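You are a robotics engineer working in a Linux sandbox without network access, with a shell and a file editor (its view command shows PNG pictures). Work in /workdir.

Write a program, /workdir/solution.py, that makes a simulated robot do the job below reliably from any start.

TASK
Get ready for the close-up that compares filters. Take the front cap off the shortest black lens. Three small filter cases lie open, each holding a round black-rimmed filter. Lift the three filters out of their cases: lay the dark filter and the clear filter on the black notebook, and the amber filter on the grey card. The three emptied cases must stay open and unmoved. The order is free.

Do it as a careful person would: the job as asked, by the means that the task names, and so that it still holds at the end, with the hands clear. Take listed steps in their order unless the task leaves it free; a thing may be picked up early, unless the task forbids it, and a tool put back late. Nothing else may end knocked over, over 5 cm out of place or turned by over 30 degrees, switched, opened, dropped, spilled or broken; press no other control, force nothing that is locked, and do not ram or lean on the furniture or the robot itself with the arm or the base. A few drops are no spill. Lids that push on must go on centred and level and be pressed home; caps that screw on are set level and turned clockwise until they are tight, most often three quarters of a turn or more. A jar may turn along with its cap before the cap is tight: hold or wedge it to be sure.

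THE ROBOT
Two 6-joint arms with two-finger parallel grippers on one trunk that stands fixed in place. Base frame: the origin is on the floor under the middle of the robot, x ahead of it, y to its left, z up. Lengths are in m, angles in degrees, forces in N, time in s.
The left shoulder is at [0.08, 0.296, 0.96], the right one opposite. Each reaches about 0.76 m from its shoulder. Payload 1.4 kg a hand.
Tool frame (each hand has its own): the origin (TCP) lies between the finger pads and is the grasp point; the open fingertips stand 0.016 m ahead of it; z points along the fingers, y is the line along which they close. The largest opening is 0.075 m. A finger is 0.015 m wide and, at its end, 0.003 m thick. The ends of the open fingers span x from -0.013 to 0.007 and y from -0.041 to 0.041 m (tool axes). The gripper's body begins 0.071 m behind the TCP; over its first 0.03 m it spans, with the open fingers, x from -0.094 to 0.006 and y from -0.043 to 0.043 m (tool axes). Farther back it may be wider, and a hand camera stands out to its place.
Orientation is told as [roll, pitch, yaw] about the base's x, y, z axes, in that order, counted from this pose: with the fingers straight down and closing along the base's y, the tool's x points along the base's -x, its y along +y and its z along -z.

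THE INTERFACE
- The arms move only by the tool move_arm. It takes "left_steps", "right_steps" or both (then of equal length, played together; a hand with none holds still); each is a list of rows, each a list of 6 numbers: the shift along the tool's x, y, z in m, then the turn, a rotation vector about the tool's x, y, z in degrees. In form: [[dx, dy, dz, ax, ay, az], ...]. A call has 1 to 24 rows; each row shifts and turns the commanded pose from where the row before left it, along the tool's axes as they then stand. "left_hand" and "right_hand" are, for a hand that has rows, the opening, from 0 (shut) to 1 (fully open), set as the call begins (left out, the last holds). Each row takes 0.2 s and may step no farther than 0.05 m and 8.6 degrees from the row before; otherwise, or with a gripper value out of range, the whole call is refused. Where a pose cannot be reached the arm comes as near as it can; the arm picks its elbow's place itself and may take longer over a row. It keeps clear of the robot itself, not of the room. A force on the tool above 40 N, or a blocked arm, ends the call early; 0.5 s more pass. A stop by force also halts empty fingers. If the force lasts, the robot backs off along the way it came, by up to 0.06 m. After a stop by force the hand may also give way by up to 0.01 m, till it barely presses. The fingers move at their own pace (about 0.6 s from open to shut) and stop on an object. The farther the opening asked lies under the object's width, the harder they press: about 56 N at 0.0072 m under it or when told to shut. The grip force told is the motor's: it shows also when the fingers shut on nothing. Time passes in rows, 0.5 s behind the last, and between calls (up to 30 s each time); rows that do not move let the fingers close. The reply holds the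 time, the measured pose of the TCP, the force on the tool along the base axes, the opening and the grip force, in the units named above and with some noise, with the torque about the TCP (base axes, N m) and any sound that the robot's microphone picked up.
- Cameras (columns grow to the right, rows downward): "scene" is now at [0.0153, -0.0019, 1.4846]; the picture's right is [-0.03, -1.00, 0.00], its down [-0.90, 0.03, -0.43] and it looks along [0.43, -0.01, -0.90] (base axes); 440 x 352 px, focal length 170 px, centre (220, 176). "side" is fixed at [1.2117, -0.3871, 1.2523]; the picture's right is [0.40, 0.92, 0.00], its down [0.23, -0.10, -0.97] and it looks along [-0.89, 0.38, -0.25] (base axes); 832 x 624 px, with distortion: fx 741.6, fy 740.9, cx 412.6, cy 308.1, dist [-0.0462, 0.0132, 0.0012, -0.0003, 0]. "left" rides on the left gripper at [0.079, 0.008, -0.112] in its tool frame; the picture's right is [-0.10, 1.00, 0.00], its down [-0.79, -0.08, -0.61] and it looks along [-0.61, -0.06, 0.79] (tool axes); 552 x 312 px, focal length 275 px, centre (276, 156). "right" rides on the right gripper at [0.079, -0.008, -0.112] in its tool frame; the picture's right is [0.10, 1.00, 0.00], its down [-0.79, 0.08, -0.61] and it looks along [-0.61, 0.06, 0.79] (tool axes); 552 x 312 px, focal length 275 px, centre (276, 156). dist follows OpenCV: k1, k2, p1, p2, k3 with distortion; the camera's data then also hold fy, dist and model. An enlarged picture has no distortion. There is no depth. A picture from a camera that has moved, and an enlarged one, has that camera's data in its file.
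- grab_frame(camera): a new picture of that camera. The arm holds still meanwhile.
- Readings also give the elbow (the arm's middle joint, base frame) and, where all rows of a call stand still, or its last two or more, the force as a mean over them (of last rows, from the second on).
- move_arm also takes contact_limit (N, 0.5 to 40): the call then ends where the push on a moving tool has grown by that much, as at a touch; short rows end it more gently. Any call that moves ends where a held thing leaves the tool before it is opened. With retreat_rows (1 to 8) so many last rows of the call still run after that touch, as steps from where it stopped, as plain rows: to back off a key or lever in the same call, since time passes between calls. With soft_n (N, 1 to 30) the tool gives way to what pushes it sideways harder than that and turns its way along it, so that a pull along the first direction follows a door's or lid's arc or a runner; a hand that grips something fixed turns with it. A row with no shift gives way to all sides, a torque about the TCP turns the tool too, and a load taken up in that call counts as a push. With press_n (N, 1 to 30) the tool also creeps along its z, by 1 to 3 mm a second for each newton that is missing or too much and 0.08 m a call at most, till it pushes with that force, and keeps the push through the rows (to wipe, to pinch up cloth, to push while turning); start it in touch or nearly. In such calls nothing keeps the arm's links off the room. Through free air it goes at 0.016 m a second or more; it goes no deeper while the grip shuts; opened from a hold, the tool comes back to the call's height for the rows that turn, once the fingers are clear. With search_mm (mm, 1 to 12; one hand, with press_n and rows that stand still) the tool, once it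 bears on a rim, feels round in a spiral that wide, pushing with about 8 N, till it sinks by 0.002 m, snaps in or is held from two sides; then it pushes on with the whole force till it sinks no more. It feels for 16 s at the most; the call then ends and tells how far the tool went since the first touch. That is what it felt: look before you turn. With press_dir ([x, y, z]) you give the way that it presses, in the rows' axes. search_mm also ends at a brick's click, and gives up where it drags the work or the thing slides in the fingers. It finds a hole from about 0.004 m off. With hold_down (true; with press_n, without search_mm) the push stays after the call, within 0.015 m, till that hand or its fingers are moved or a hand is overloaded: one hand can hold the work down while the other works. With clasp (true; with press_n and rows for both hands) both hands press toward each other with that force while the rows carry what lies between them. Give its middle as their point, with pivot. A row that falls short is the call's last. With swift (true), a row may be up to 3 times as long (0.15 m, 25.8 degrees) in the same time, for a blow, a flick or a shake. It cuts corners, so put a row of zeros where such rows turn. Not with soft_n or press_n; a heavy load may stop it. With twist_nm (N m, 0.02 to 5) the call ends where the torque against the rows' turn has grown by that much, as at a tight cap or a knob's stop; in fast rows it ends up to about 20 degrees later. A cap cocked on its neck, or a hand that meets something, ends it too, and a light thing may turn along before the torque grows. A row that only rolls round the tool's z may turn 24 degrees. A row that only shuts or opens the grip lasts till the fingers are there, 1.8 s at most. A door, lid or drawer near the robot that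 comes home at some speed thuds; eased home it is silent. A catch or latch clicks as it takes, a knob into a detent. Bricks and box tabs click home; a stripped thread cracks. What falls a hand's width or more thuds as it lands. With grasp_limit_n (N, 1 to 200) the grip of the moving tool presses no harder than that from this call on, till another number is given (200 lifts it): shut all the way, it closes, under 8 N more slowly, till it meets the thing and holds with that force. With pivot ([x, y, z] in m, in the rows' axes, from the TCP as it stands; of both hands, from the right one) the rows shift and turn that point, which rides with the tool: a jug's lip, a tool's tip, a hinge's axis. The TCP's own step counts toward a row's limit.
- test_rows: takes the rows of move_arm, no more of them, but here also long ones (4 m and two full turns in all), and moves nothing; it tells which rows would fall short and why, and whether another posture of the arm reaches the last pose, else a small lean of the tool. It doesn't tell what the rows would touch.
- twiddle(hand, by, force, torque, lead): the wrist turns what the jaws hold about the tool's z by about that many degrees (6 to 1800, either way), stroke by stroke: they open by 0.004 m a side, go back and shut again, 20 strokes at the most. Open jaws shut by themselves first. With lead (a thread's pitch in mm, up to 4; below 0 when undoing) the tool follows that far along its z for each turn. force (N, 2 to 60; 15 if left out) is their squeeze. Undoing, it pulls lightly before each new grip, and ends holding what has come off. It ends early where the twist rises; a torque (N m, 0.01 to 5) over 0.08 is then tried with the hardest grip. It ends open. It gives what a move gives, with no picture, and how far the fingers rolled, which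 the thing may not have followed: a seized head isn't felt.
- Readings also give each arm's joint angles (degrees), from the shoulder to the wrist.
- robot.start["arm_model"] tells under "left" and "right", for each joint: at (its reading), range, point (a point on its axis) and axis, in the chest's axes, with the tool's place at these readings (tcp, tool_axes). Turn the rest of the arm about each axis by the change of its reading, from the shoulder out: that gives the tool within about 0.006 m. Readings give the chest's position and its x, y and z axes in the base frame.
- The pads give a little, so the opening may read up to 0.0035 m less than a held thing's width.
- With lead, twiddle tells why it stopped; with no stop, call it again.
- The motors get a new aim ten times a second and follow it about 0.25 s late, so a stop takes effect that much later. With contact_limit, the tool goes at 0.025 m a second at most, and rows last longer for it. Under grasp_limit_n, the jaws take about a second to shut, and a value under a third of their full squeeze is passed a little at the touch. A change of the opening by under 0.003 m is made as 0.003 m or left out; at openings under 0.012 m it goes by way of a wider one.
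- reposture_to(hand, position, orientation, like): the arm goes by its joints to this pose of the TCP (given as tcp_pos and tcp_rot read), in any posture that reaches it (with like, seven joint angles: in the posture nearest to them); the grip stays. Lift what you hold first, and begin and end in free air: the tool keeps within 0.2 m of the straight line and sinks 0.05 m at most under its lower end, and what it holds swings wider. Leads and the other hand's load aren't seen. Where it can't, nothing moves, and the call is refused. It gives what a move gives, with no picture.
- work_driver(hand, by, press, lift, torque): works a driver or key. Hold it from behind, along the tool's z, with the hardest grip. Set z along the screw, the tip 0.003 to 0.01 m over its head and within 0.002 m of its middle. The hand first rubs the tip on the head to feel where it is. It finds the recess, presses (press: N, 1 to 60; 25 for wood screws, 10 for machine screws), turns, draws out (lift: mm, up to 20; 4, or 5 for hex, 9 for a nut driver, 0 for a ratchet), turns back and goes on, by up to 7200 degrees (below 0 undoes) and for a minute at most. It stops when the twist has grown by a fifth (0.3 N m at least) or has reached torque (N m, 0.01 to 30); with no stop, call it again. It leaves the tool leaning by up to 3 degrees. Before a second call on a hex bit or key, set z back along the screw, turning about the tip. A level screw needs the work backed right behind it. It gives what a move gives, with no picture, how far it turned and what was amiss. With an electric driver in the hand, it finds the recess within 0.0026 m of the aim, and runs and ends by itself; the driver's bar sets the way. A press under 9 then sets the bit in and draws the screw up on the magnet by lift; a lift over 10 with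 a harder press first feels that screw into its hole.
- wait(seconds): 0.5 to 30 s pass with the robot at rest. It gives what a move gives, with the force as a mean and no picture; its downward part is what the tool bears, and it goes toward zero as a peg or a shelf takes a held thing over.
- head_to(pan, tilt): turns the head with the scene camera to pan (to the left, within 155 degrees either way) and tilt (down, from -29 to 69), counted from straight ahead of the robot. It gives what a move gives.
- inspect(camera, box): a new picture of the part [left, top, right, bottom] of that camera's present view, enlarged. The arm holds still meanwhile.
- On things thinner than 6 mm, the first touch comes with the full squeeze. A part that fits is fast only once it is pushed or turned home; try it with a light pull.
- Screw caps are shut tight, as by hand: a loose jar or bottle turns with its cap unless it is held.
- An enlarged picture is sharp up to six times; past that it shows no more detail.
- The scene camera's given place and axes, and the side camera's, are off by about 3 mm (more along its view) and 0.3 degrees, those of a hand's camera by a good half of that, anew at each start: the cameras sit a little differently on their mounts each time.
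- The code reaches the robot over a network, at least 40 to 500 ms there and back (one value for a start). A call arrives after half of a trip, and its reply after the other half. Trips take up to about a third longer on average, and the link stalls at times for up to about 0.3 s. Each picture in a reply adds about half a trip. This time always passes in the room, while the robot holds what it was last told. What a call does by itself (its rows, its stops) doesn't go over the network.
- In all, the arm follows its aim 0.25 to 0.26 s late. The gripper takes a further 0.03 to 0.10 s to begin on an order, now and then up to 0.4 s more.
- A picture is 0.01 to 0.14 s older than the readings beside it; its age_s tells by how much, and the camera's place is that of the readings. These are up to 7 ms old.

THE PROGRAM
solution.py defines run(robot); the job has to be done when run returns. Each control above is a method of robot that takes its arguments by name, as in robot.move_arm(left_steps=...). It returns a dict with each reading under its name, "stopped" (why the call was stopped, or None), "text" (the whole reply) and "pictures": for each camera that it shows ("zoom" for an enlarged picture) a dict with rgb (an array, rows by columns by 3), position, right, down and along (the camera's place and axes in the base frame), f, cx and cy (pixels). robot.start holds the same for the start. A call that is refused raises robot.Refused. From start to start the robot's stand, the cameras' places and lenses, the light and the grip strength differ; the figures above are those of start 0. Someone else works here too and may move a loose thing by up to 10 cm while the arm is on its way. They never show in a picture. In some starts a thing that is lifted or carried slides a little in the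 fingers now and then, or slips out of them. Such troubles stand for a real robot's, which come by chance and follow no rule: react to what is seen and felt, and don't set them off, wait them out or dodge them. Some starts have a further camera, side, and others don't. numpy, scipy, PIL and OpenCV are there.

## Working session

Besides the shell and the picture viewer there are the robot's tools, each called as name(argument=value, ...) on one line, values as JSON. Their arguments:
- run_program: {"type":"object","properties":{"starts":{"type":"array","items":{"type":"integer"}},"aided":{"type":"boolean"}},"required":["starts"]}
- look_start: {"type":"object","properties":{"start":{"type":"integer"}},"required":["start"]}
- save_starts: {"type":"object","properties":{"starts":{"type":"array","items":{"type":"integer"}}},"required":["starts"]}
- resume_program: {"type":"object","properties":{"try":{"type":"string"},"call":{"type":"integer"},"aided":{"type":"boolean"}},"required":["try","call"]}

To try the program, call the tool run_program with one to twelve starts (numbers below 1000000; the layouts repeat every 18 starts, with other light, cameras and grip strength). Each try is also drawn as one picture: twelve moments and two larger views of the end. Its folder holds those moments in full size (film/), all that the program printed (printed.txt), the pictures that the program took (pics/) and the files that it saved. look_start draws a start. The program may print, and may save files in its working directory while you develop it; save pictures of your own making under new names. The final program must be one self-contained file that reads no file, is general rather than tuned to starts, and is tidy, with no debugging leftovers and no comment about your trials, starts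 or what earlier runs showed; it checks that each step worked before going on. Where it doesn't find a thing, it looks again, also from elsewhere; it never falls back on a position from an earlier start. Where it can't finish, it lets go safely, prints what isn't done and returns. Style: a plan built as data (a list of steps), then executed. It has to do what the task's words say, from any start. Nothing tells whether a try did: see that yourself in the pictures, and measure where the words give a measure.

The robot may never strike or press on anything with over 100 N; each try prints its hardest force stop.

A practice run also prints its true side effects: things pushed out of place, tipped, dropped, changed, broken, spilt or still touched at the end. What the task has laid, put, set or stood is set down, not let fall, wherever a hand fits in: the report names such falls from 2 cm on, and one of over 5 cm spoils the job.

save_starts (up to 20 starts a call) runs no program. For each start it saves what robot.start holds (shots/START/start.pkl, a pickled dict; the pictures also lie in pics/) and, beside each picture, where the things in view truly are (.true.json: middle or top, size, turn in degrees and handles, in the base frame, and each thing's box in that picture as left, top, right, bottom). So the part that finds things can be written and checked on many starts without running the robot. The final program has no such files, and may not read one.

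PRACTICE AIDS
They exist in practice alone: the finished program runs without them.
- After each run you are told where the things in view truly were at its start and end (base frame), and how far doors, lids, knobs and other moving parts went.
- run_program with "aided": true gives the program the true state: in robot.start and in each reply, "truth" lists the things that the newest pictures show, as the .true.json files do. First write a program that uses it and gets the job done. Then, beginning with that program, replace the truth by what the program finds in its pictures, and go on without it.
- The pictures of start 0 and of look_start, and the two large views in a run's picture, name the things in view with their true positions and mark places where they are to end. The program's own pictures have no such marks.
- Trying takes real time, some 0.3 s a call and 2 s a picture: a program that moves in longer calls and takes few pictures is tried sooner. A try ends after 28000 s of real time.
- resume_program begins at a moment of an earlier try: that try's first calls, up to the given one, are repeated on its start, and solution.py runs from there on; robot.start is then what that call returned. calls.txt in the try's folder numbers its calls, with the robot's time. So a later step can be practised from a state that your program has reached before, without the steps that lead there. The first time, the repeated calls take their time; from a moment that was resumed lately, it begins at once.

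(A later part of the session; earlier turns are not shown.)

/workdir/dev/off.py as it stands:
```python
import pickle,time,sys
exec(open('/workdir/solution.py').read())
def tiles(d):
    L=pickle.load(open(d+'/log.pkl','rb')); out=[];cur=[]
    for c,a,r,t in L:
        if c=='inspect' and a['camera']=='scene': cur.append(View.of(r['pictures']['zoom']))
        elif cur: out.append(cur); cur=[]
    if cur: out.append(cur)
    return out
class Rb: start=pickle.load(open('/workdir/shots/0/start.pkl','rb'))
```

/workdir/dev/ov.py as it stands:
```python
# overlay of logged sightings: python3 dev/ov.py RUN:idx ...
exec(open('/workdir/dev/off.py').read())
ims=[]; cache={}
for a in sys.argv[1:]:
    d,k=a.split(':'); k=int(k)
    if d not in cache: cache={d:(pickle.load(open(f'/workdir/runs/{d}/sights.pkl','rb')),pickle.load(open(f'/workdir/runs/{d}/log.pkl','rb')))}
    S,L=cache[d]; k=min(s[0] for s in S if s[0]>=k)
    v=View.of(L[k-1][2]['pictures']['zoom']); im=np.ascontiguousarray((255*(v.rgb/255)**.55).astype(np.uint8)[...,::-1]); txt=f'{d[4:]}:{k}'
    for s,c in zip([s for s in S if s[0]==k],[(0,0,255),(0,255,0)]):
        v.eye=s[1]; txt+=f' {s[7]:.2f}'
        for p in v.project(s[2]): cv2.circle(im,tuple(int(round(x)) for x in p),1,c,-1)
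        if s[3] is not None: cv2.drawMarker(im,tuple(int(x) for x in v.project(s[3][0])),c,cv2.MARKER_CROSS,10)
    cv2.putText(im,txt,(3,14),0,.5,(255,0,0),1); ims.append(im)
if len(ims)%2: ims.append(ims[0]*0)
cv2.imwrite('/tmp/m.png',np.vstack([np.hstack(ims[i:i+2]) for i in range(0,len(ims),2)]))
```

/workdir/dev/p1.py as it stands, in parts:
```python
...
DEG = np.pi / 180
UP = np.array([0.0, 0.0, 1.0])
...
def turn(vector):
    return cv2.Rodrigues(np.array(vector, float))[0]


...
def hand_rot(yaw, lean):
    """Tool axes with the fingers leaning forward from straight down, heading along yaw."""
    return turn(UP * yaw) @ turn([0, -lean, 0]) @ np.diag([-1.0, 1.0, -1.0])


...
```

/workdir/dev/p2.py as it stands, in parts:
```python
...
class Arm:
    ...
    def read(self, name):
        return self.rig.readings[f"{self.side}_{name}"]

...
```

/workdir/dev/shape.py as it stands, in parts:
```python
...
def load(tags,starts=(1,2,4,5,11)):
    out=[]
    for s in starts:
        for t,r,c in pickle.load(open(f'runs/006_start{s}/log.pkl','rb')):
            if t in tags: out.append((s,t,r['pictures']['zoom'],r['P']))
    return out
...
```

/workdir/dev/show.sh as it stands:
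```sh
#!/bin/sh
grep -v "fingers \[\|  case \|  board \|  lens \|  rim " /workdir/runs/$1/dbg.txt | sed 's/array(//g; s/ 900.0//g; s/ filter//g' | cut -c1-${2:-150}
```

View /workdir/runs/039_start24/film.png

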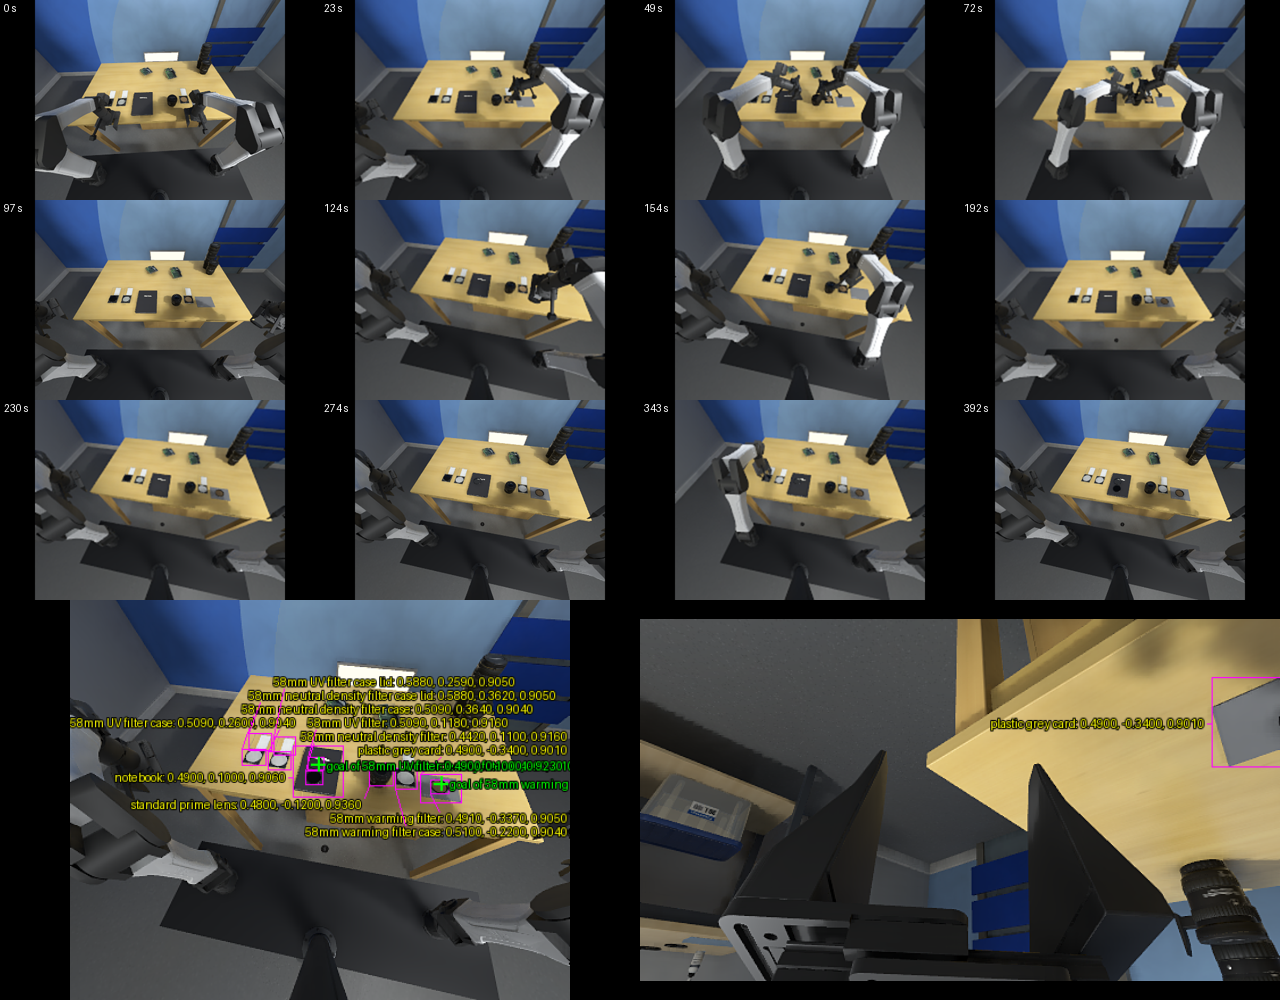

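```bash
cd /workdir; python - <<'E'
import pickle, numpy as np
L=pickle.load(open('runs/039_start24/log.pkl','rb'))
for i in range(44,80):
    c,a,r,_=L[i]
    if 'right_tcp_pos' in r:
        print(i+1,c,[k for k in a if 'steps' in k or 'hand' in k],len(a.get('right_steps',[])),r['time_s'],r['right_tcp_pos'],r['right_gripper_width'],r['right_finger_force'],r['stopped'], [l for l in r['text'].split('\n') if 'sound' in l or 'micro' in l])
    else: print(i+1,c,a)
print(L[55][2]['text'])
print(L[76][2]['text'])
E
ls runs/039_start24/pics | sed -n 1,60p
```

```text
45 move_arm ['right_steps'] 4 70.8 [0.4841, -0.1239, 0.9843] 0.0592 11.9 None []
46 move_arm ['left_steps'] 0 72.3 [0.4842, -0.1239, 0.9843] 0.0592 11.6 None []
47 move_arm ['right_steps'] 4 73.8 [0.4867, -0.1211, 0.9929] 0.0592 11.8 None []
48 grab_frame {'camera': 'side'}
49 inspect {'camera': 'side', 'box': [146, 226, 419, 450]}
50 move_arm ['left_steps'] 0 75.7 [0.4867, -0.121, 0.9929] 0.0592 11.4 None []
51 move_arm ['left_steps', 'left_hand'] 0 76.8 [0.4867, -0.121, 0.9929] 0.0592 11.7 None []
52 move_arm ['left_steps'] 0 78.5 [0.4867, -0.121, 0.993] 0.0592 11.4 None []
53 move_arm ['left_steps'] 0 80.0 [0.4867, -0.121, 0.9931] 0.0592 11.5 None []
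54 move_arm ['left_steps'] 0 85.5 [0.4865, -0.1211, 0.9935] 0.0592 11.3 None []
55 move_arm ['left_steps'] 0 87.0 [0.4866, -0.1211, 0.9936] 0.0592 11.9 None []
56 move_arm ['right_steps'] 2 88.1 [0.4873, -0.12, 1.0031] 0.0598 0.5 None []
57 move_arm ['right_steps'] 1 89.0 [0.4872, -0.1202, 1.0109] 0.0592 11.9 None []
58 move_arm ['right_steps'] 24 94.5 [0.266, -0.5045, 1.0233] 0.0592 11.6 None []
59 move_arm ['right_steps'] 3 95.8 [0.2594, -0.5169, 1.0239] 0.0592 11.7 None []
60 head_to [] 0 97.0 [0.2594, -0.517, 1.0239] 0.0592 11.5 None []
61 grab_frame {'camera': 'scene'}
62 inspect {'camera': 'scene', 'box': [254, 138, 368, 210]}
63 inspect {'camera': 'scene', 'box': [168, 138, 269, 210]}
64 inspect {'camera': 'scene', 'box': [70, 138, 184, 210]}
65 head_to [] 0 105.6 [0.2594, -0.5174, 1.0242] 0.0592 11.3 None []
66 grab_frame {'camera': 'scene'}
67 inspect {'camera': 'scene', 'box': [284, 115, 395, 208]}
68 inspect {'camera': 'scene', 'box': [188, 106, 287, 192]}
69 inspect {'camera': 'scene', 'box': [99, 98, 211, 176]}
70 move_arm ['left_steps'] 0 112.5 [0.2594, -0.5176, 1.0244] 0.0592 11.2 None []
71 grab_frame {'camera': 'left'}
72 move_arm ['left_steps'] 0 113.8 [0.2595, -0.5176, 1.0244] 0.0592 11.4 None []
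73 move_arm ['left_steps'] 0 117.3 [0.2595, -0.5177, 1.0245] 0.0592 11.5 None []
74 move_arm ['right_steps'] 14 124.3 [0.3277, -0.2206, 1.0654] 0.0592 11.9 None []
75 grab_frame {'camera': 'right'}
76 move_arm ['right_steps'] 1 125.5 [0.3276, -0.2202, 1.0654] 0.0592 11.0 None []
77 move_arm ['right_steps'] 14 129.0 [0.2602, -0.5146, 1.0262] 0.0524 0.0 stopped in row 14 (right hand): the held thing left the tool; the commanded pose is now the measured one []
78 move_arm ['right_steps', 'right_hand'] 1 136.7 [0.2604, -0.5143, 1.0262] 0.0745 0.0 None []
79 move_arm ['right_steps'] 21 141.7 [0.474, -0.1928, 0.9761] 0.0745 0.1 None []
80 inspect {'camera': 'right', 'box': [171, 0, 378, 159]}
time_s: 88.1
left_tcp_pos: [0.2591, 0.5179, 1.0251]
left_tcp_rot: [-0.3, -19.9, 44.5]
left_ft_force: [-2.0, -2.9, -3.6]
left_ft_torque: [0.03, -0.03, -0.04]
left_gripper_width: 0.0751
left_finger_force: 0.1
left_joint angles: [-47.9, -3.0, 0.0, 97.1, 66.1, 88.6, -3.1]
left_elbow: [0.064, 0.305, 1.224]
right_tcp_pos: [0.4873, -0.12, 1.0031]
right_tcp_rot: [-7.5, -54.6, 93.7]
right_ft_force: [-0.5, -0.4, -3.3]
right_ft_torque: [-0.03, -0.06, 0.01]
right_gripper_width: 0.0598
right_finger_force: 0.5
right_joint angles: [9.6, 27.2, 0.0, 74.6, 57.9, 37.7, -70.2]
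right_elbow: [0.1991, -0.277, 1.1949]
right joints allow a turn about the tool's z of: [190.0, -40.0]
chest position: [0.0001, 0.0001, 0.96]
chest axes: [[1.0, 0.0, 0.0], [0.0, 1.0, 0.0], [0.0, 0.0, 1.0]]
head pan, tilt: [0.0, 52.0]
time_s: 129.0
left_tcp_pos: [0.2576, 0.5152, 1.0245]
left_tcp_rot: [0.1, -19.4, 44.9]
left_ft_force: [-1.6, -0.9, -2.2]
left_ft_torque: [-0.05, 0.04, 0.0]
left_gripper_width: 0.0751
left_finger_force: 0.0
left_joint angles: [-47.5, -3.2, 0.0, 97.4, 66.4, 89.3, -2.4]
left_elbow: [0.064, 0.3042, 1.2241]
right_tcp_pos: [0.2602, -0.5146, 1.0262]
right_tcp_rot: [0.0, -19.8, -44.5]
right_ft_force: [0.6, -0.7, 1.0]
right_ft_torque: [0.02, 0.08, -0.05]
right_gripper_width: 0.0524
right_finger_force: 0.0
right_joint angles: [-47.1, -3.3, 0.0, 97.1, 66.4, 89.2, -2.4]
right_elbow: [0.0631, -0.3028, 1.2238]
right joints allow a turn about the tool's z of: [130.0, -120.0]
chest position: [0.0001, 0.0001, 0.96]
chest axes: [[1.0, 0.0, 0.0], [0.0, 1.0, 0.0], [0.0, 0.0, 1.0]]
head pan, tilt: [10.0, 59.9]
heard: thud
stopped in row 14 (right hand): the held thing left the tool; the commanded pose is now the measured one
000_left.json
000_left.png
000_right.json
000_right.png
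000_scene.json
000_scene.png
000_side.json
000_side.png
008_scene.json
008_scene.png
009_zoom.json
009_zoom.png
010_zoom.json
010_zoom.png
011_zoom.json
011_zoom.png
016_zoom.json
016_zoom.png
020_zoom.json
020_zoom.png
022_zoom.json
022_zoom.png
031_zoom.json
031_zoom.png
038_zoom.json
038_zoom.png
041_zoom.json
041_zoom.png
043_zoom.json
043_zoom.png
046_zoom.json
046_zoom.png
048_zoom.json
048_zoom.png
050_zoom.json
050_zoom.png
059_side.json
059_side.png
060_zoom.json
060_zoom.png
075_scene.json
075_scene.png
076_zoom.json
076_zoom.png
077_zoom.json
077_zoom.png
078_zoom.json
078_zoom.png
081_scene.json
081_scene.png
082_zoom.json
082_zoom.png
083_zoom.json
083_zoom.png
084_zoom.json
084_zoom.png
087_left.json
087_left.png
092_right.json
092_right.png
```

```bash
cd /workdir; dev/show.sh 039_start25 170 | grep -v "refine\|faint" | sed -n '1,4p;30,60p'; echo; dev/show.sh 039_start18 170 | grep -v "refine\|faint\|  down" | sed -n '1,75p'
```

```text
[9] SURVEY {'dark ': [501.2, 308.2]), 'clear': [501.3, 208.4]), 'amber': [ 499.2, -268.4]), 'front': [ 471.0, -169.2])} {'notebook': ([483.0,  49.5,]), 0), 'grey card': (
[9] PAIR [[-81, 78], [84, -90]]
[9] FETCH front cap right 55 84 [510.0 -90.0]
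[13]   sight C [ 487.2 -166.7  906.2] [ 0.0 -3.1 -0.0] 0.63
[42]  in [ 0.4 -0.5 -0.7  0.6]
[44]  barrel w 0.0696 34.3 tip [ 476.7 -151.9  944.2] lag [1.4 0.8 1.2] F [-2.4, 1.8, 0.7]
[46]  pull 2.0 [1.1 0.9 3.7] [ 0.4  0.9 -1.0] w 0.0593 11.1 tip [ 482.4 -163.8  974.3] lag [-1.6 -2.5 -9.6] F [2.2, -0.4, -1.8]
[48]  pull 3.5 [ 3.6  4.0 13.1] [ 0.5  1.1 -1.7] w 0.0593 11.8 tip [ 485.0 -160.7  983.6] lag [ -0.9  -2.0 -10.4] F [0.1, 0.3, -1.7]
[57]  up w 0.0593 11.4 tip [ 485.6 -160.4  997.2] lag [-0.4 -1.7 -7.9] F [-0.3, 0.4, -1.8]
[59]  over w 0.0593 11.1 tip [ 519.5  -88.4 1005.4] lag [-0.7 -1.1  0.4] F [-5.3, -11.3, -3.2]
[60]    down 54.5 w 0.0593 11.6 tip [520.2 -87.3 963.4] lag [-0.0  0.1 -1.6] F [2.2, 3.4, 2.3]
[61]    down 52.6 w 0.0593 11.1 tip [519.7 -87.4 961.4] lag [-0.5 -0.0 36.4] F [1.3, 3.0, 15.0]
[62]    down 50.6 w 0.0593 11.0 tip [521.1 -85.8 959.5] lag [ 0.9  1.5 74.5] F [-3.4, -2.3, 25.5]
[63] SHORT 118 stopped in row 6 (right hand): the arm was blocked (hand on something outside); the commanded pose is now the measured one
[64]    down 52.7 w 0.0593 10.7 tip [518.9 -87.7 961.6] lag [ 1.0  0.9 38.3] F [-1.8, 0.4, 18.1]
[65]    down 46.7 w 0.0593 11.5 tip [520.3 -85.1 955.5] lag [ 2.4  3.5 72.2] F [-6.3, -3.8, 29.6]
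[66] SHORT 117 stopped in row 5 (right hand): the arm was blocked (hand on something outside); the commanded pose is now the measured one
[69] TROUBLE the right arm stopped: stopped in row 6 (right hand): the arm was blocked (hand on something outside); the commanded pose is now the measured one
[76]   letters 0.101
[76] SURVEY {'dark ': [501.3, 308.2]), 'clear': [501.4, 208.2]), 'amber': [ 499.2, -268.6]), 'front': ([509.1, -91.4,]), [0.0, 0.0]))} {'notebook': ([483.0,  49.5,]), 0),
[76] FETCH amber right 16 -46 [ 481.2 -387.4  902.0]
[79]   sight C [ 515.3 -271.0 ] [ 0.9 -1.2  0.5] 0.79
[79]   sight L [ 516.7 -269.6  905.2] [ 2.4 -7.4 -0.4] 0.65
[82]   sight C [ 514.2 -271.7  899.4] [ 0.6 -1.5  0.7] 0.78
[82]  hover [ 1.8  0.9 10.6 -0.2]
[84]   sight C [ 513.5 -270.9  900.2] [ 0.5 -1.5  0.8] 0.78
[84]  hover [ 1.6  0.2 -5.1 -0.2]
[86]   sight C [ 512.6 -271.5  900.2] [ 1.0 -2.2  1.8] 0.78
[86]  hover [ 0.4 -0.3 -0.9 -0.8]
[87]    down 7.6 w 0.0641 0.0 tip [ 512.0 -271.6  916.4] lag [  3.6   4.4 -17.2] F [5.2, -0.3, 1.7]
[88]    down 4.7 w 0.0641 0.0 tip [ 511.9 -271.7  913.5] lag [  3.4   4.2 -17.6] F [3.7, 0.1, 0.9]
[89]    down 2.1 w 0.0641 0.0 tip [ 512.2 -271.7  910.9] lag [  3.6   4.2 -17.7] F [4.1, 0.2, 2.3]
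[90]    down 0.3 w 0.0641 0.1 tip [ 512.1 -271.6  909.1] lag [  3.4   4.3 -17.0] F [4.2, -0.2, 1.3]
[91]    down 0.1 w 0.0641 0.1 tip [ 512.4 -271.5  908.9] lag [  3.6   4.3 -14.7] F [2.8, -0.3, 3.1]
[92]  rest [ 0.7  0.1  0.2 -0.7]

[9] SURVEY {'dark ': [512.2, 363.9]), 'clear': [512.0, 264.1]), 'amber': [ 512.0, -215.5]), 'front': [ 482.9, -116.2])} {'notebook': ([494.9, 102.9,]), 0), 'grey card': (
[9] PAIR [[-87, 84], [87, -90]]
[9] FETCH front cap right 55 87 [470.0 -30.0]
[13]   sight C [ 482.0 -116.9  906.6] [ 0.1 -0.8  0.0] 0.61
[16]   sight C [ 480.4 -117.8  905.9] [ 0.1 -0.0 -0.0] 0.67
[16]  hover [ 2.8 -0.1  1.2  0.6]
[18]   sight C [ 480.1 -117.8  905.6] [ 0.0  0.0 -0.0] 0.66
[18]  hover [1.4 0.5 0.4 0.2]
[26]  rest [ 1.3 -0.0 -0.9 -0.2]
[27]   sight C [ 480.5 -118.4  905.2] [ 0.2  0.1 -0.0] 0.66
[27]  seen [ 2.1  0.6 -0.5 -0.4]
[28]  shut w 0.0593 9.2 tip [ 480.0 -116.6  969.7] lag [ 0.2  0.2 -2.7] F [2.0, -0.2, 0.0]
[32]   sight C [ 475.3 -124.6  919.8] [-4.6  1.8  0.0] 0.66
[34]   sight C [ 473.0 -126.0  918.7] [-5.0  2.1  0.0] 0.53
[34]  hover [ 2.4 -0.1 11.5  1.1]
[36]   sight C [ 474.2 -126.3  918.4] [-5.7  2.7  0.0] 0.31
[51] TROUBLE the hand camera does not find it where it was
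[59] SURVEY {'dark ': [510.1, 363.9]), 'clear': [512.0, 264.3]), 'amber': [ 512.0, -215.6]), 'front': [ 482.6, -116.3])} {'notebook': ([494.9, 102.9,]), 0), 'grey card': 
[59] PAIR [[-87, 84], [87, -90]]
[59] FETCH front cap right 55 87 [470.0 -30.0]
[63]   sight C [ 482.1 -117.4  906.5] [ 0.6 -0.5  0.0] 0.57
[66]   sight C [ 480.8 -117.6  905.8] [ 0.5 -0.2 -0.0] 0.6
[66]  hover [ 0.9 -2.4  4.8  0.7]
[68]   sight C [ 479.9 -117.2  905.2] [ 0.8  0.6 -0.0] 0.64
[68]  hover [ 1.0  1.8  2.3 -1.0]
[70]   sight C [ 480.1 -118.0  904.8] [ 1.2  0.7 -0.0] 0.65
[70]  hover [ 1.6 -0.2  2.7 -0.7]
[77]  rest [ 4.4  0.4  4.2 -0.7]
[78]   sight C [ 480.5 -118.7  904.8] [ 1.2  0.4 -0.0] 0.64
[78]  seen [ 5.0  0.5  4.1 -0.4]
[82]   sight C [ 480.9 -118.0  905.0] [ 1.1 -0.1  0.0] 0.67
[85]   sight C [ 481.0 -119.2  905.4] [0.8 0.2 0.0] 0.62
[85]  hover [ 0.7 -0.1  7.9  0.2]
[87]   sight C [ 480.9 -118.0  904.9] [1.5 0.5 0.0] 0.61
[87]  hover [-0.6 -0.3  1.3 -0.5]
[93]  rest [ 0.2  0.5  4.5 -0.4]
[94]   sight C [ 480.5 -118.6  904.8] [1.5 0.4 0.0] 0.61
[94]  seen [ 0.9  0.1  4.7 -0.4]
[98]   sight C [ 481.5 -118.0  905.1] [ 1.4 -0.5  0.0] 0.69
[101]   sight C [ 480.8 -118.5  905.3] [1.4 0.3 0.0] 0.64
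[101]  hover [ 1.1  0.1  5.6 -0.1]
[103]   sight C [ 481.2 -118.2  905.0] [1.7 0.3 0.0] 0.64
[103]  hover [-0.2  1.5 -1.1  0.2]
[105]   sight C [ 481.0 -118.2  904.8] [2.0 0.5 0.0] 0.63
[105]  hover [-0.7 -1.1  3.2 -0.9]
[107]   sight C [ 481.0 -118.2  904.6] [2.3 0.3 0.0] 0.67
[107]  hover [0.7 0.3 1.6 0.1]
[115]  rest [ 0.6  0.1  0.1 -0.1]
[116]   sight C [ 481.2 -117.3  904.1] [2.2 0.2 0.0] 0.6
[116]  seen [-0.5  0.2  0.6 -0.1]
[117]  shut w 0.0593 11.4 tip [ 481.2 -119.8  969.4] lag [0.1 1.4 4.0] F [-0.4, -0.2, 1.2]
[121]   sight C [ 477.2 -126.6  919.8] [-5.3  2.0  0.0] 0.67
[123]   sight C [ 474.7 -124.8  918.7] [-5.8  2.4  0.0] 0.53
[123]  hover [ 3.7 -0.4 13.4  0.9]
[125]   sight C [ 476.2 -124.0  918.6] [-6.3  2.6  0.0] 0.5
[125]  hover [ 2.1 -1.8  0.8  0.2]
[127]   sight C [ 474.8 -125.3  918.8] [-6.5  2.4 -0.0] 0.56
[127]  in [-22.4   0.3  -6.3  -0.8]
[129]   sight C [ 473.6 -126.0  918.7] [-6.8  2.7  0.0] 0.48
[129]  in [-6.0  3.5  3.7  0.4]
[131]   sight C [ 473.3 -126.6  918.4] [-7.1  2.9  0.0] 0.54
[131]  in [-0.0  0.1  3.4  0.5]
[133]  barrel w 0.0703 31.3 tip [ 476.0 -102.8  954.5] lag [0.7 0.2 0.4] F [4.0, -1.8, 1.6]
[135]  pull 2.0 [2.4 1.6 7.8] [-0.3  0.6 -1.4] w 0.0593 11.1 tip [ 484.0 -118.1  977.2] lag [ 0.5 -2.1 -6.1] F [-3.0, 0.2, -1.4]
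[137]  pull 3.5 [ 3.5  4.4 18.5] [-0.2  0.6 -2.4] w 0.0593 11.5 tip [ 485.0 -115.3  987.9] lag [ 0.2 -2.0 -6.1] F [1.9, -0.7, -0.7]
[146]  up w 0.0593 10.9 tip [ 485.7 -115.4  993.7] lag [ 0.8 -2.1 -6.6] F [-1.5, -0.1, -1.6]
[148]  over w 0.0593 10.7 tip [ 468.0  -35.7 1001.7] lag [-0.9 -2.0  1.4] F [-4.0, -5.9, -3.3]
[171]   letters 0.127
[171] SURVEY {'dark ': ([518.5, 369.9, 906.3]), [0.0, 0.0])), 'clear': [511.9, 264.3]), 'amber': [ 512.0, -215.6]), 'front': ([473.3, -31.8,]), [0.0, 0.0]))} {'notebook':
[171] FETCH amber right 20 -44 [ 493.2 -336.4  902.0]
[174]   sight C [ 513.5 -221.8  897.4] [ 1.4  0.2 -0.9] 0.81
[174]   sight L [ 510.3 -219.4  903.9] [ 3.1  2.0 -0.2] 0.66
[177]   sight C [ 513.4 -221.5  899.0] [ 1.3  0.0 -0.8] 0.81
[177]  hover [ 0.5 -0.1  5.0 -0.2]
[179]   sight C [ 513.5 -221.0  899.5] [ 1.3 -0.1 -0.7] 0.81
```

```bash
cd /workdir; dev/show.sh 039_start23 200 | grep -v "refine\|faint\|  down" | sed -n '22,40p'; python - <<'E'
import pickle, glob
for d in sorted(glob.glob('/workdir/runs/03[49]_*')):
    L=pickle.load(open(d+'/log.pkl','rb'))
    for i,(c,a,r,_) in enumerate(L):
        if 'left_tcp_pos' not in r: continue
        for s in ('left','right'):
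            w,f=r[s+'_gripper_width'],r[s+'_finger_force']
            if r.get('stopped') and 'left the tool' in r['stopped'] and s+' hand' in r['stopped']: print(d[-11:],i+1,s,'LOST',w,f,r[s+'_tcp_pos'],'thud' in r['text'])
            elif .054<w<.0615 and f<4: print(d[-11:],i+1,s,'slack',w,f)
E
```

```text
[41]   sight C [ 530.0 -119.2  899.3] [-4.6  5.6  0.0] 0.58
[41]  in [-10.2   3.4  -0.1   0.9]
[43]   sight C [ 529.9 -119.8  899.2] [-4.7  5.6  0.0] 0.59
[43]  in [-4.5  3.9 -0.8  0.6]
[45]   sight C [ 529.9 -119.3  898.8] [-4.5  5.4  0.0] 0.59
[45]  in [ 4.5 -0.9 -0.5  0.7]
[47]   sight C [ 530.1 -119.0  898.7] [-4.6  5.3  0.0] 0.6
[47]  in [ 4.6 -0.9 -0.8  0.8]
[49]   sight C [ 531.5 -117.0  898.5] [-4.6  5.2  0.0] 0.58
[49]  in [ 4.4 -0.7 -0.6  0.8]
[51]  barrel w 0.072 30.6 tip [ 534.5 -100.2  932.0] lag [ 1.3 -0.5  0.3] F [-4.3, 1.9, 0.3]
[53]  pull 2.0 [2.2 1.4 6.4] [-0.4  0.3 -0.7] w 0.0592 12.1 tip [ 533.6 -116.4  975.7] lag [-0.2 -2.1 -8.5] F [-1.7, 0.7, -1.6]
[55]  pull 3.5 [ 3.4  4.1 15.5] [-0.1 -0.0 -1.4] w 0.0592 11.5 tip [ 534.8 -113.8  984.8] lag [ -0.6  -2.2 -11.0] F [-1.1, 0.2, -1.8]
[64]  up w 0.0592 12.0 tip [ 535.9 -113.6  998.1] lag [ 0.5 -2.0 -6.5] F [-8.4, 0.6, -3.7]
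[65] SHORT 5 stopped in row 15 (right hand): the held thing left the tool; the commanded pose is now the measured one
[65] TROUBLE the right arm stopped: stopped in row 15 (right hand): the held thing left the tool; the commanded pose is now the measured one
[72]   letters 0.124
[72] SURVEY {'dark ': [561.2, 361.2]), 'clear': [561.0, 260.5]), 'amber': [ 560.6, -221.4]), 'front': ([ 469.3, -174.9, ]), [0.0, 0.0]))} {'notebook': ([542.4,  96.9,]), 0), 'grey card': ([ 541.1, -34
[72] FETCH amber right 24 44 [ 541.1 -342.4  902.0]
034_start14 91 right slack 0.0592 3.5
034_start14 93 right slack 0.0592 3.8
034_start14 94 right slack 0.0592 3.9
034_start14 95 right slack 0.0592 3.7
034_start14 97 right slack 0.0592 3.2
034_start14 98 right slack 0.0592 3.7
034_start14 99 right slack 0.0592 3.5
034_start14 100 right slack 0.0592 3.2
034_start14 103 right slack 0.0592 3.6
034_start14 195 left LOST 0.0514 0.0 [0.5203, 0.2139, 0.9524] False
034_start16 56 right LOST 0.0542 0.0 [0.5331, -0.1128, 1.0069] False
034_start16 57 right slack 0.0542 0.1
034_start16 58 right slack 0.0542 0.0
034_start16 59 right slack 0.0542 0.1
034_start16 60 right slack 0.0542 0.1
034_start16 65 right slack 0.0542 0.0
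034_start16 70 right slack 0.0542 0.1
034_start16 72 right slack 0.0542 0.0
034_start16 73 right slack 0.0542 0.2
034_start16 74 right slack 0.0542 0.1
034_start16 76 right slack 0.0542 0.0
034_start16 77 right slack 0.0542 0.1
034_start16 95 right slack 0.0542 0.2
034_start16 96 right slack 0.0542 0.0
034_start16 97 right slack 0.0542 0.1
034_start16 113 right slack 0.0542 0.2
034_start16 129 right slack 0.0542 0.0
034_start16 130 right slack 0.0542 0.0
034_start16 131 right slack 0.0542 0.0
034_start16 148 right slack 0.0542 0.1
034_start16 149 right slack 0.0542 0.1
034_start16 150 right slack 0.0542 0.0
034_start16 196 right LOST 0.0511 0.1 [0.5376, -0.3288, 0.947] False
034_start20 99 right slack 0.0592 3.8
034_start22 212 left LOST 0.0525 0.1 [0.482, 0.1777, 0.9521] False
039_start18 229 left slack 0.0591 3.9
039_start18 233 left slack 0.0591 3.9
039_start18 236 left slack 0.0591 3.8
039_start23 65 right LOST 0.0539 0.1 [0.4548, -0.1704, 1.0156] False
039_start24 56 right slack 0.0598 0.5
039_start24 77 right LOST 0.0524 0.0 [0.2602, -0.5146, 1.0262] True
039_start24 152 left LOST 0.052 0.1 [0.5161, 0.1009, 0.9475] False
039_start24 207 left LOST 0.0517 0.0 [0.4416, 0.1058, 0.9612] False
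039_start25 172 left LOST 0.054 0.1 [0.5112, 0.3128, 0.9545] False
039_start26 179 left LOST 0.0536 0.1 [0.5267, 0.2185, 0.951] False
039_start27 103 right LOST 0.0522 0.0 [0.4933, -0.3417, 0.9424] False
039_start27 164 left LOST 0.051 0.1 [0.4435, 0.1037, 0.9554] False
```

```bash
cd /workdir; python dev/ov.py 039_start18:32 039_start18:34 039_start18:36 039_start18:78 039_start18:94 039_start18:125; python - <<'E'
import pickle
L=pickle.load(open('/workdir/runs/039_start25/log.pkl','rb'))
for i in range(56,70):
    c,a,r,_=L[i]
    if 'right_tcp_pos' in r: print(i+1,r['time_s'],r['right_tcp_pos'],r['right_tcp_rot'],r['right_gripper_width'],r['right_ft_force'],r['right_ft_torque'],'thud' in r['text'])
E
```

```text
57 98.3 [0.4835, -0.1707, 1.0093] [-9.3, -56.5, 92.4] 0.0593 [-0.3, 0.4, -1.8] [-0.07, -0.08, -0.02] False
58 104.1 [0.5081, -0.0826, 1.0144] [3.7, -71.3, -43.9] 0.0593 [-4.5, -9.0, -2.6] [0.11, 0.01, 0.06] False
59 105.5 [0.51, -0.0793, 1.0146] [5.4, -71.2, -50.2] 0.0593 [-5.3, -11.3, -3.2] [0.07, 0.05, 0.01] False
60 107.6 [0.5108, -0.0781, 0.9726] [3.6, -71.2, -48.5] 0.0593 [2.2, 3.4, 2.3] [0.45, 0.46, 0.15] False
61 109.6 [0.51, -0.0785, 0.9706] [10.2, -71.1, -54.4] 0.0593 [1.3, 3.0, 15.0] [1.37, 1.6, 0.48] False
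62 111.6 [0.5111, -0.0772, 0.9686] [13.8, -71.1, -57.0] 0.0593 [-3.4, -2.3, 25.5] [2.36, 2.94, 0.97] False
63 113.9 [0.508, -0.0799, 0.9725] [5.8, -71.4, -48.2] 0.0593 [-1.1, 0.4, 6.4] [0.59, 1.02, 0.28] False
64 115.9 [0.5088, -0.0792, 0.9707] [9.0, -71.5, -50.6] 0.0593 [-1.8, 0.4, 18.1] [1.54, 2.27, 0.75] False
65 118.0 [0.51, -0.0768, 0.9646] [9.2, -71.6, -49.8] 0.0593 [-6.3, -3.8, 29.6] [2.32, 3.61, 1.36] False
66 119.8 [0.5064, -0.0811, 0.9725] [-2.9, -71.5, -36.8] 0.0593 [-0.7, 0.1, 6.3] [0.59, 1.19, 0.39] False
67 120.8 [0.5065, -0.0811, 0.9727] [-2.7, -71.5, -37.1] 0.0593 [-0.9, -0.8, 6.3] [0.55, 0.82, 0.43] False
68 122.0 [0.5064, -0.0814, 0.9726] [-2.6, -71.5, -37.3] 0.0672 [-2.0, -4.5, 4.3] [0.44, 0.61, 0.5] False
69 123.7 [0.5092, -0.0774, 0.9897] [6.3, -71.5, -46.3] 0.0672 [-2.7, -6.3, -2.3] [0.03, -0.01, 0.02] False
70 124.7 [0.5118, -0.0746, 0.9954] [13.0, -71.2, -53.1] 0.0672 [-3.6, -7.1, -2.1] [0.06, 0.0, 0.02] False
```

View /tmp/m.png

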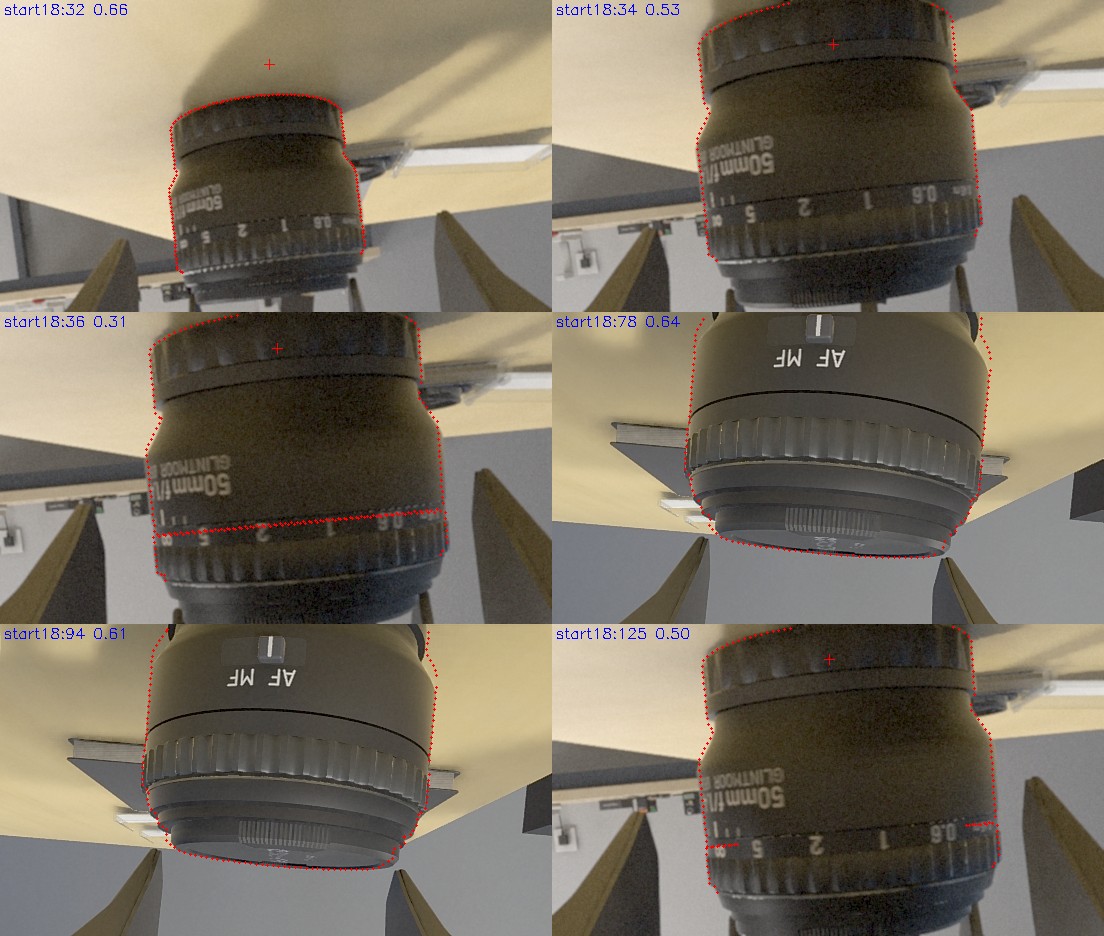

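View /workdir/runs/039_start25/film.png

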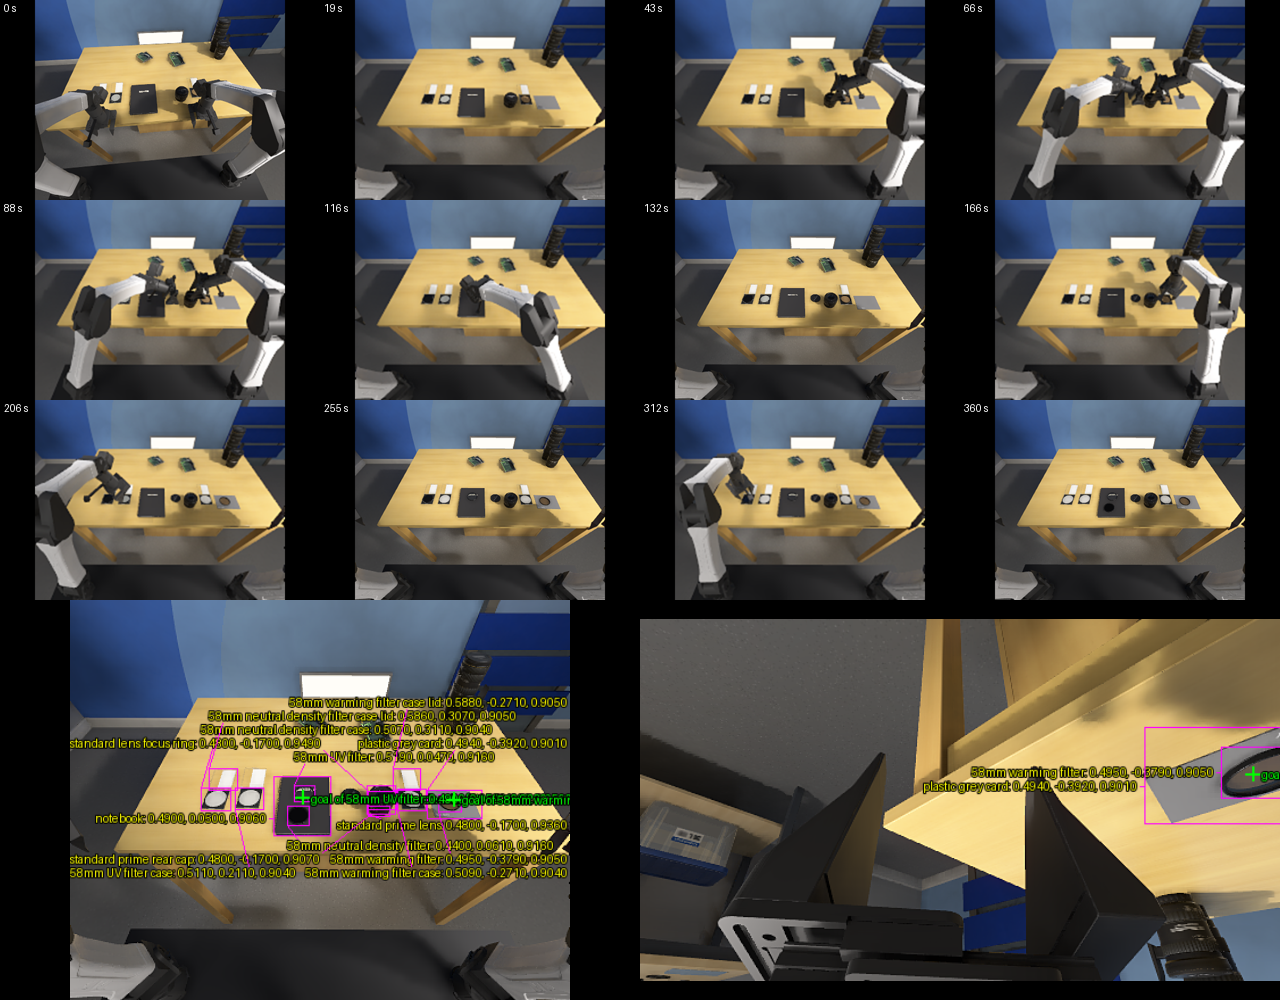

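```bash
cd /workdir; cat dev/off.py; cat dev/maps.py | head -30; python - <<'E'
import pickle, glob, numpy as np
exec(open('/workdir/dev/off.py').read())
for d in sorted(glob.glob('/workdir/runs/03[049]_*')):
    L=pickle.load(open(d+'/log.pkl','rb')); m={'left':0,'right':0}; lay=None
    for i,(c,a,r,_) in enumerate(L):
        if 'left_tcp_pos' not in r: continue
        for s in m:
            ro,p,y=np.array(r[s+'_tcp_rot'])*DEG
            R=turn(UP*y)@turn([0,p,0])@turn([ro,0,0])@hand_rot(0,0)
            lean=np.degrees(np.arccos(-R[2,2])); m[s]=max(m[s],round(lean))
            if lay is None and s=='right' and .055<r[s+'_gripper_width']<.061 and r[s+'_finger_force']>8 and r[s+'_tcp_pos'][2]<.93: lay=(round(lean),round(np.degrees(np.arctan2(R[1,2],R[0,2]))),r[s+'_tcp_pos'][:2])
    print(d[-11:],m,lay)
E
```

```text
import pickle,time,sys
exec(open('/workdir/solution.py').read())
def tiles(d):
    L=pickle.load(open(d+'/log.pkl','rb')); out=[];cur=[]
    for c,a,r,t in L:
        if c=='inspect' and a['camera']=='scene': cur.append(View.of(r['pictures']['zoom']))
        elif cur: out.append(cur); cur=[]
    if cur: out.append(cur)
    return out
class Rb: start=pickle.load(open('/workdir/shots/0/start.pkl','rb'))
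exec(open('/workdir/dev/off.py').read())
ms=tiles(sys.argv[1]); ims=[]
for k in sys.argv[2:]:
    M=TableMap(ms[int(k)],0.9); T=Table({}); T.add(M)
    im=np.ascontiguousarray((255*np.clip(M.rgb*[200,165,95]/255,0,1)**0.6).astype(np.uint8)); im[~M.known]//=2
    for t in T.things(): cv2.polylines(im,[cv2.convexHull(M.project(t.corners).astype(np.int32))],True,(255,0,0),1)
    for n,d in T.discs.items(): cv2.putText(im,n[:5],tuple(int(v) for v in M.project(d.pos)+[-20,-35]),0,.5,(0,120,255),1)
    ims.append(im[60:])
cv2.imwrite('/tmp/m.png',np.vstack(ims)[...,::-1])
print(' '.join(l[4:] for l in LINES))
030_start10 {'left': 64, 'right': 55} (51, 9, [0.4072, -0.2193])
030_start12 {'left': 63, 'right': 59} None
/030_start8 {'left': 65, 'right': 62} (47, 13, [0.4489, -0.0708])
/030_start9 {'left': 63, 'right': 55} (45, -8, [0.428, -0.0416])
034_start13 {'left': 65, 'right': 55} (48, 10, [0.4058, -0.1122])
034_start14 {'left': 65, 'right': 58} None
034_start15 {'left': 65, 'right': 55} (48, 7, [0.4119, -0.2229])
034_start16 {'left': 63, 'right': 59} (25, 41, [0.5603, -0.2164])
034_start17 {'left': 64, 'right': 55} (48, 13, [0.4586, -0.175])
034_start20 {'left': 64, 'right': 55} (44, -15, [0.4901, -0.0371])
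034_start21 {'left': 63, 'right': 54} (45, -14, [0.4364, -0.0333])
034_start22 {'left': 65, 'right': 55} (48, -18, [0.4451, -0.0823])
039_start18 {'left': 64, 'right': 60} (44, -30, [0.4618, -0.0306])
039_start19 {'left': 63, 'right': 55} (47, 7, [0.4078, -0.1065])
039_start23 {'left': 63, 'right': 62} None
039_start24 {'left': 62, 'right': 55} (21, -48, [0.5105, -0.2192])
039_start25 {'left': 65, 'right': 72} None
039_start26 {'left': 65, 'right': 55} (47, 25, [0.4433, -0.0891])
039_start27 {'left': 63, 'right': 61} (57, -34, [0.4848, -0.0251])
039_start28 {'left': 65, 'right': 56} (52, -12, [0.4355, -0.0811])
```

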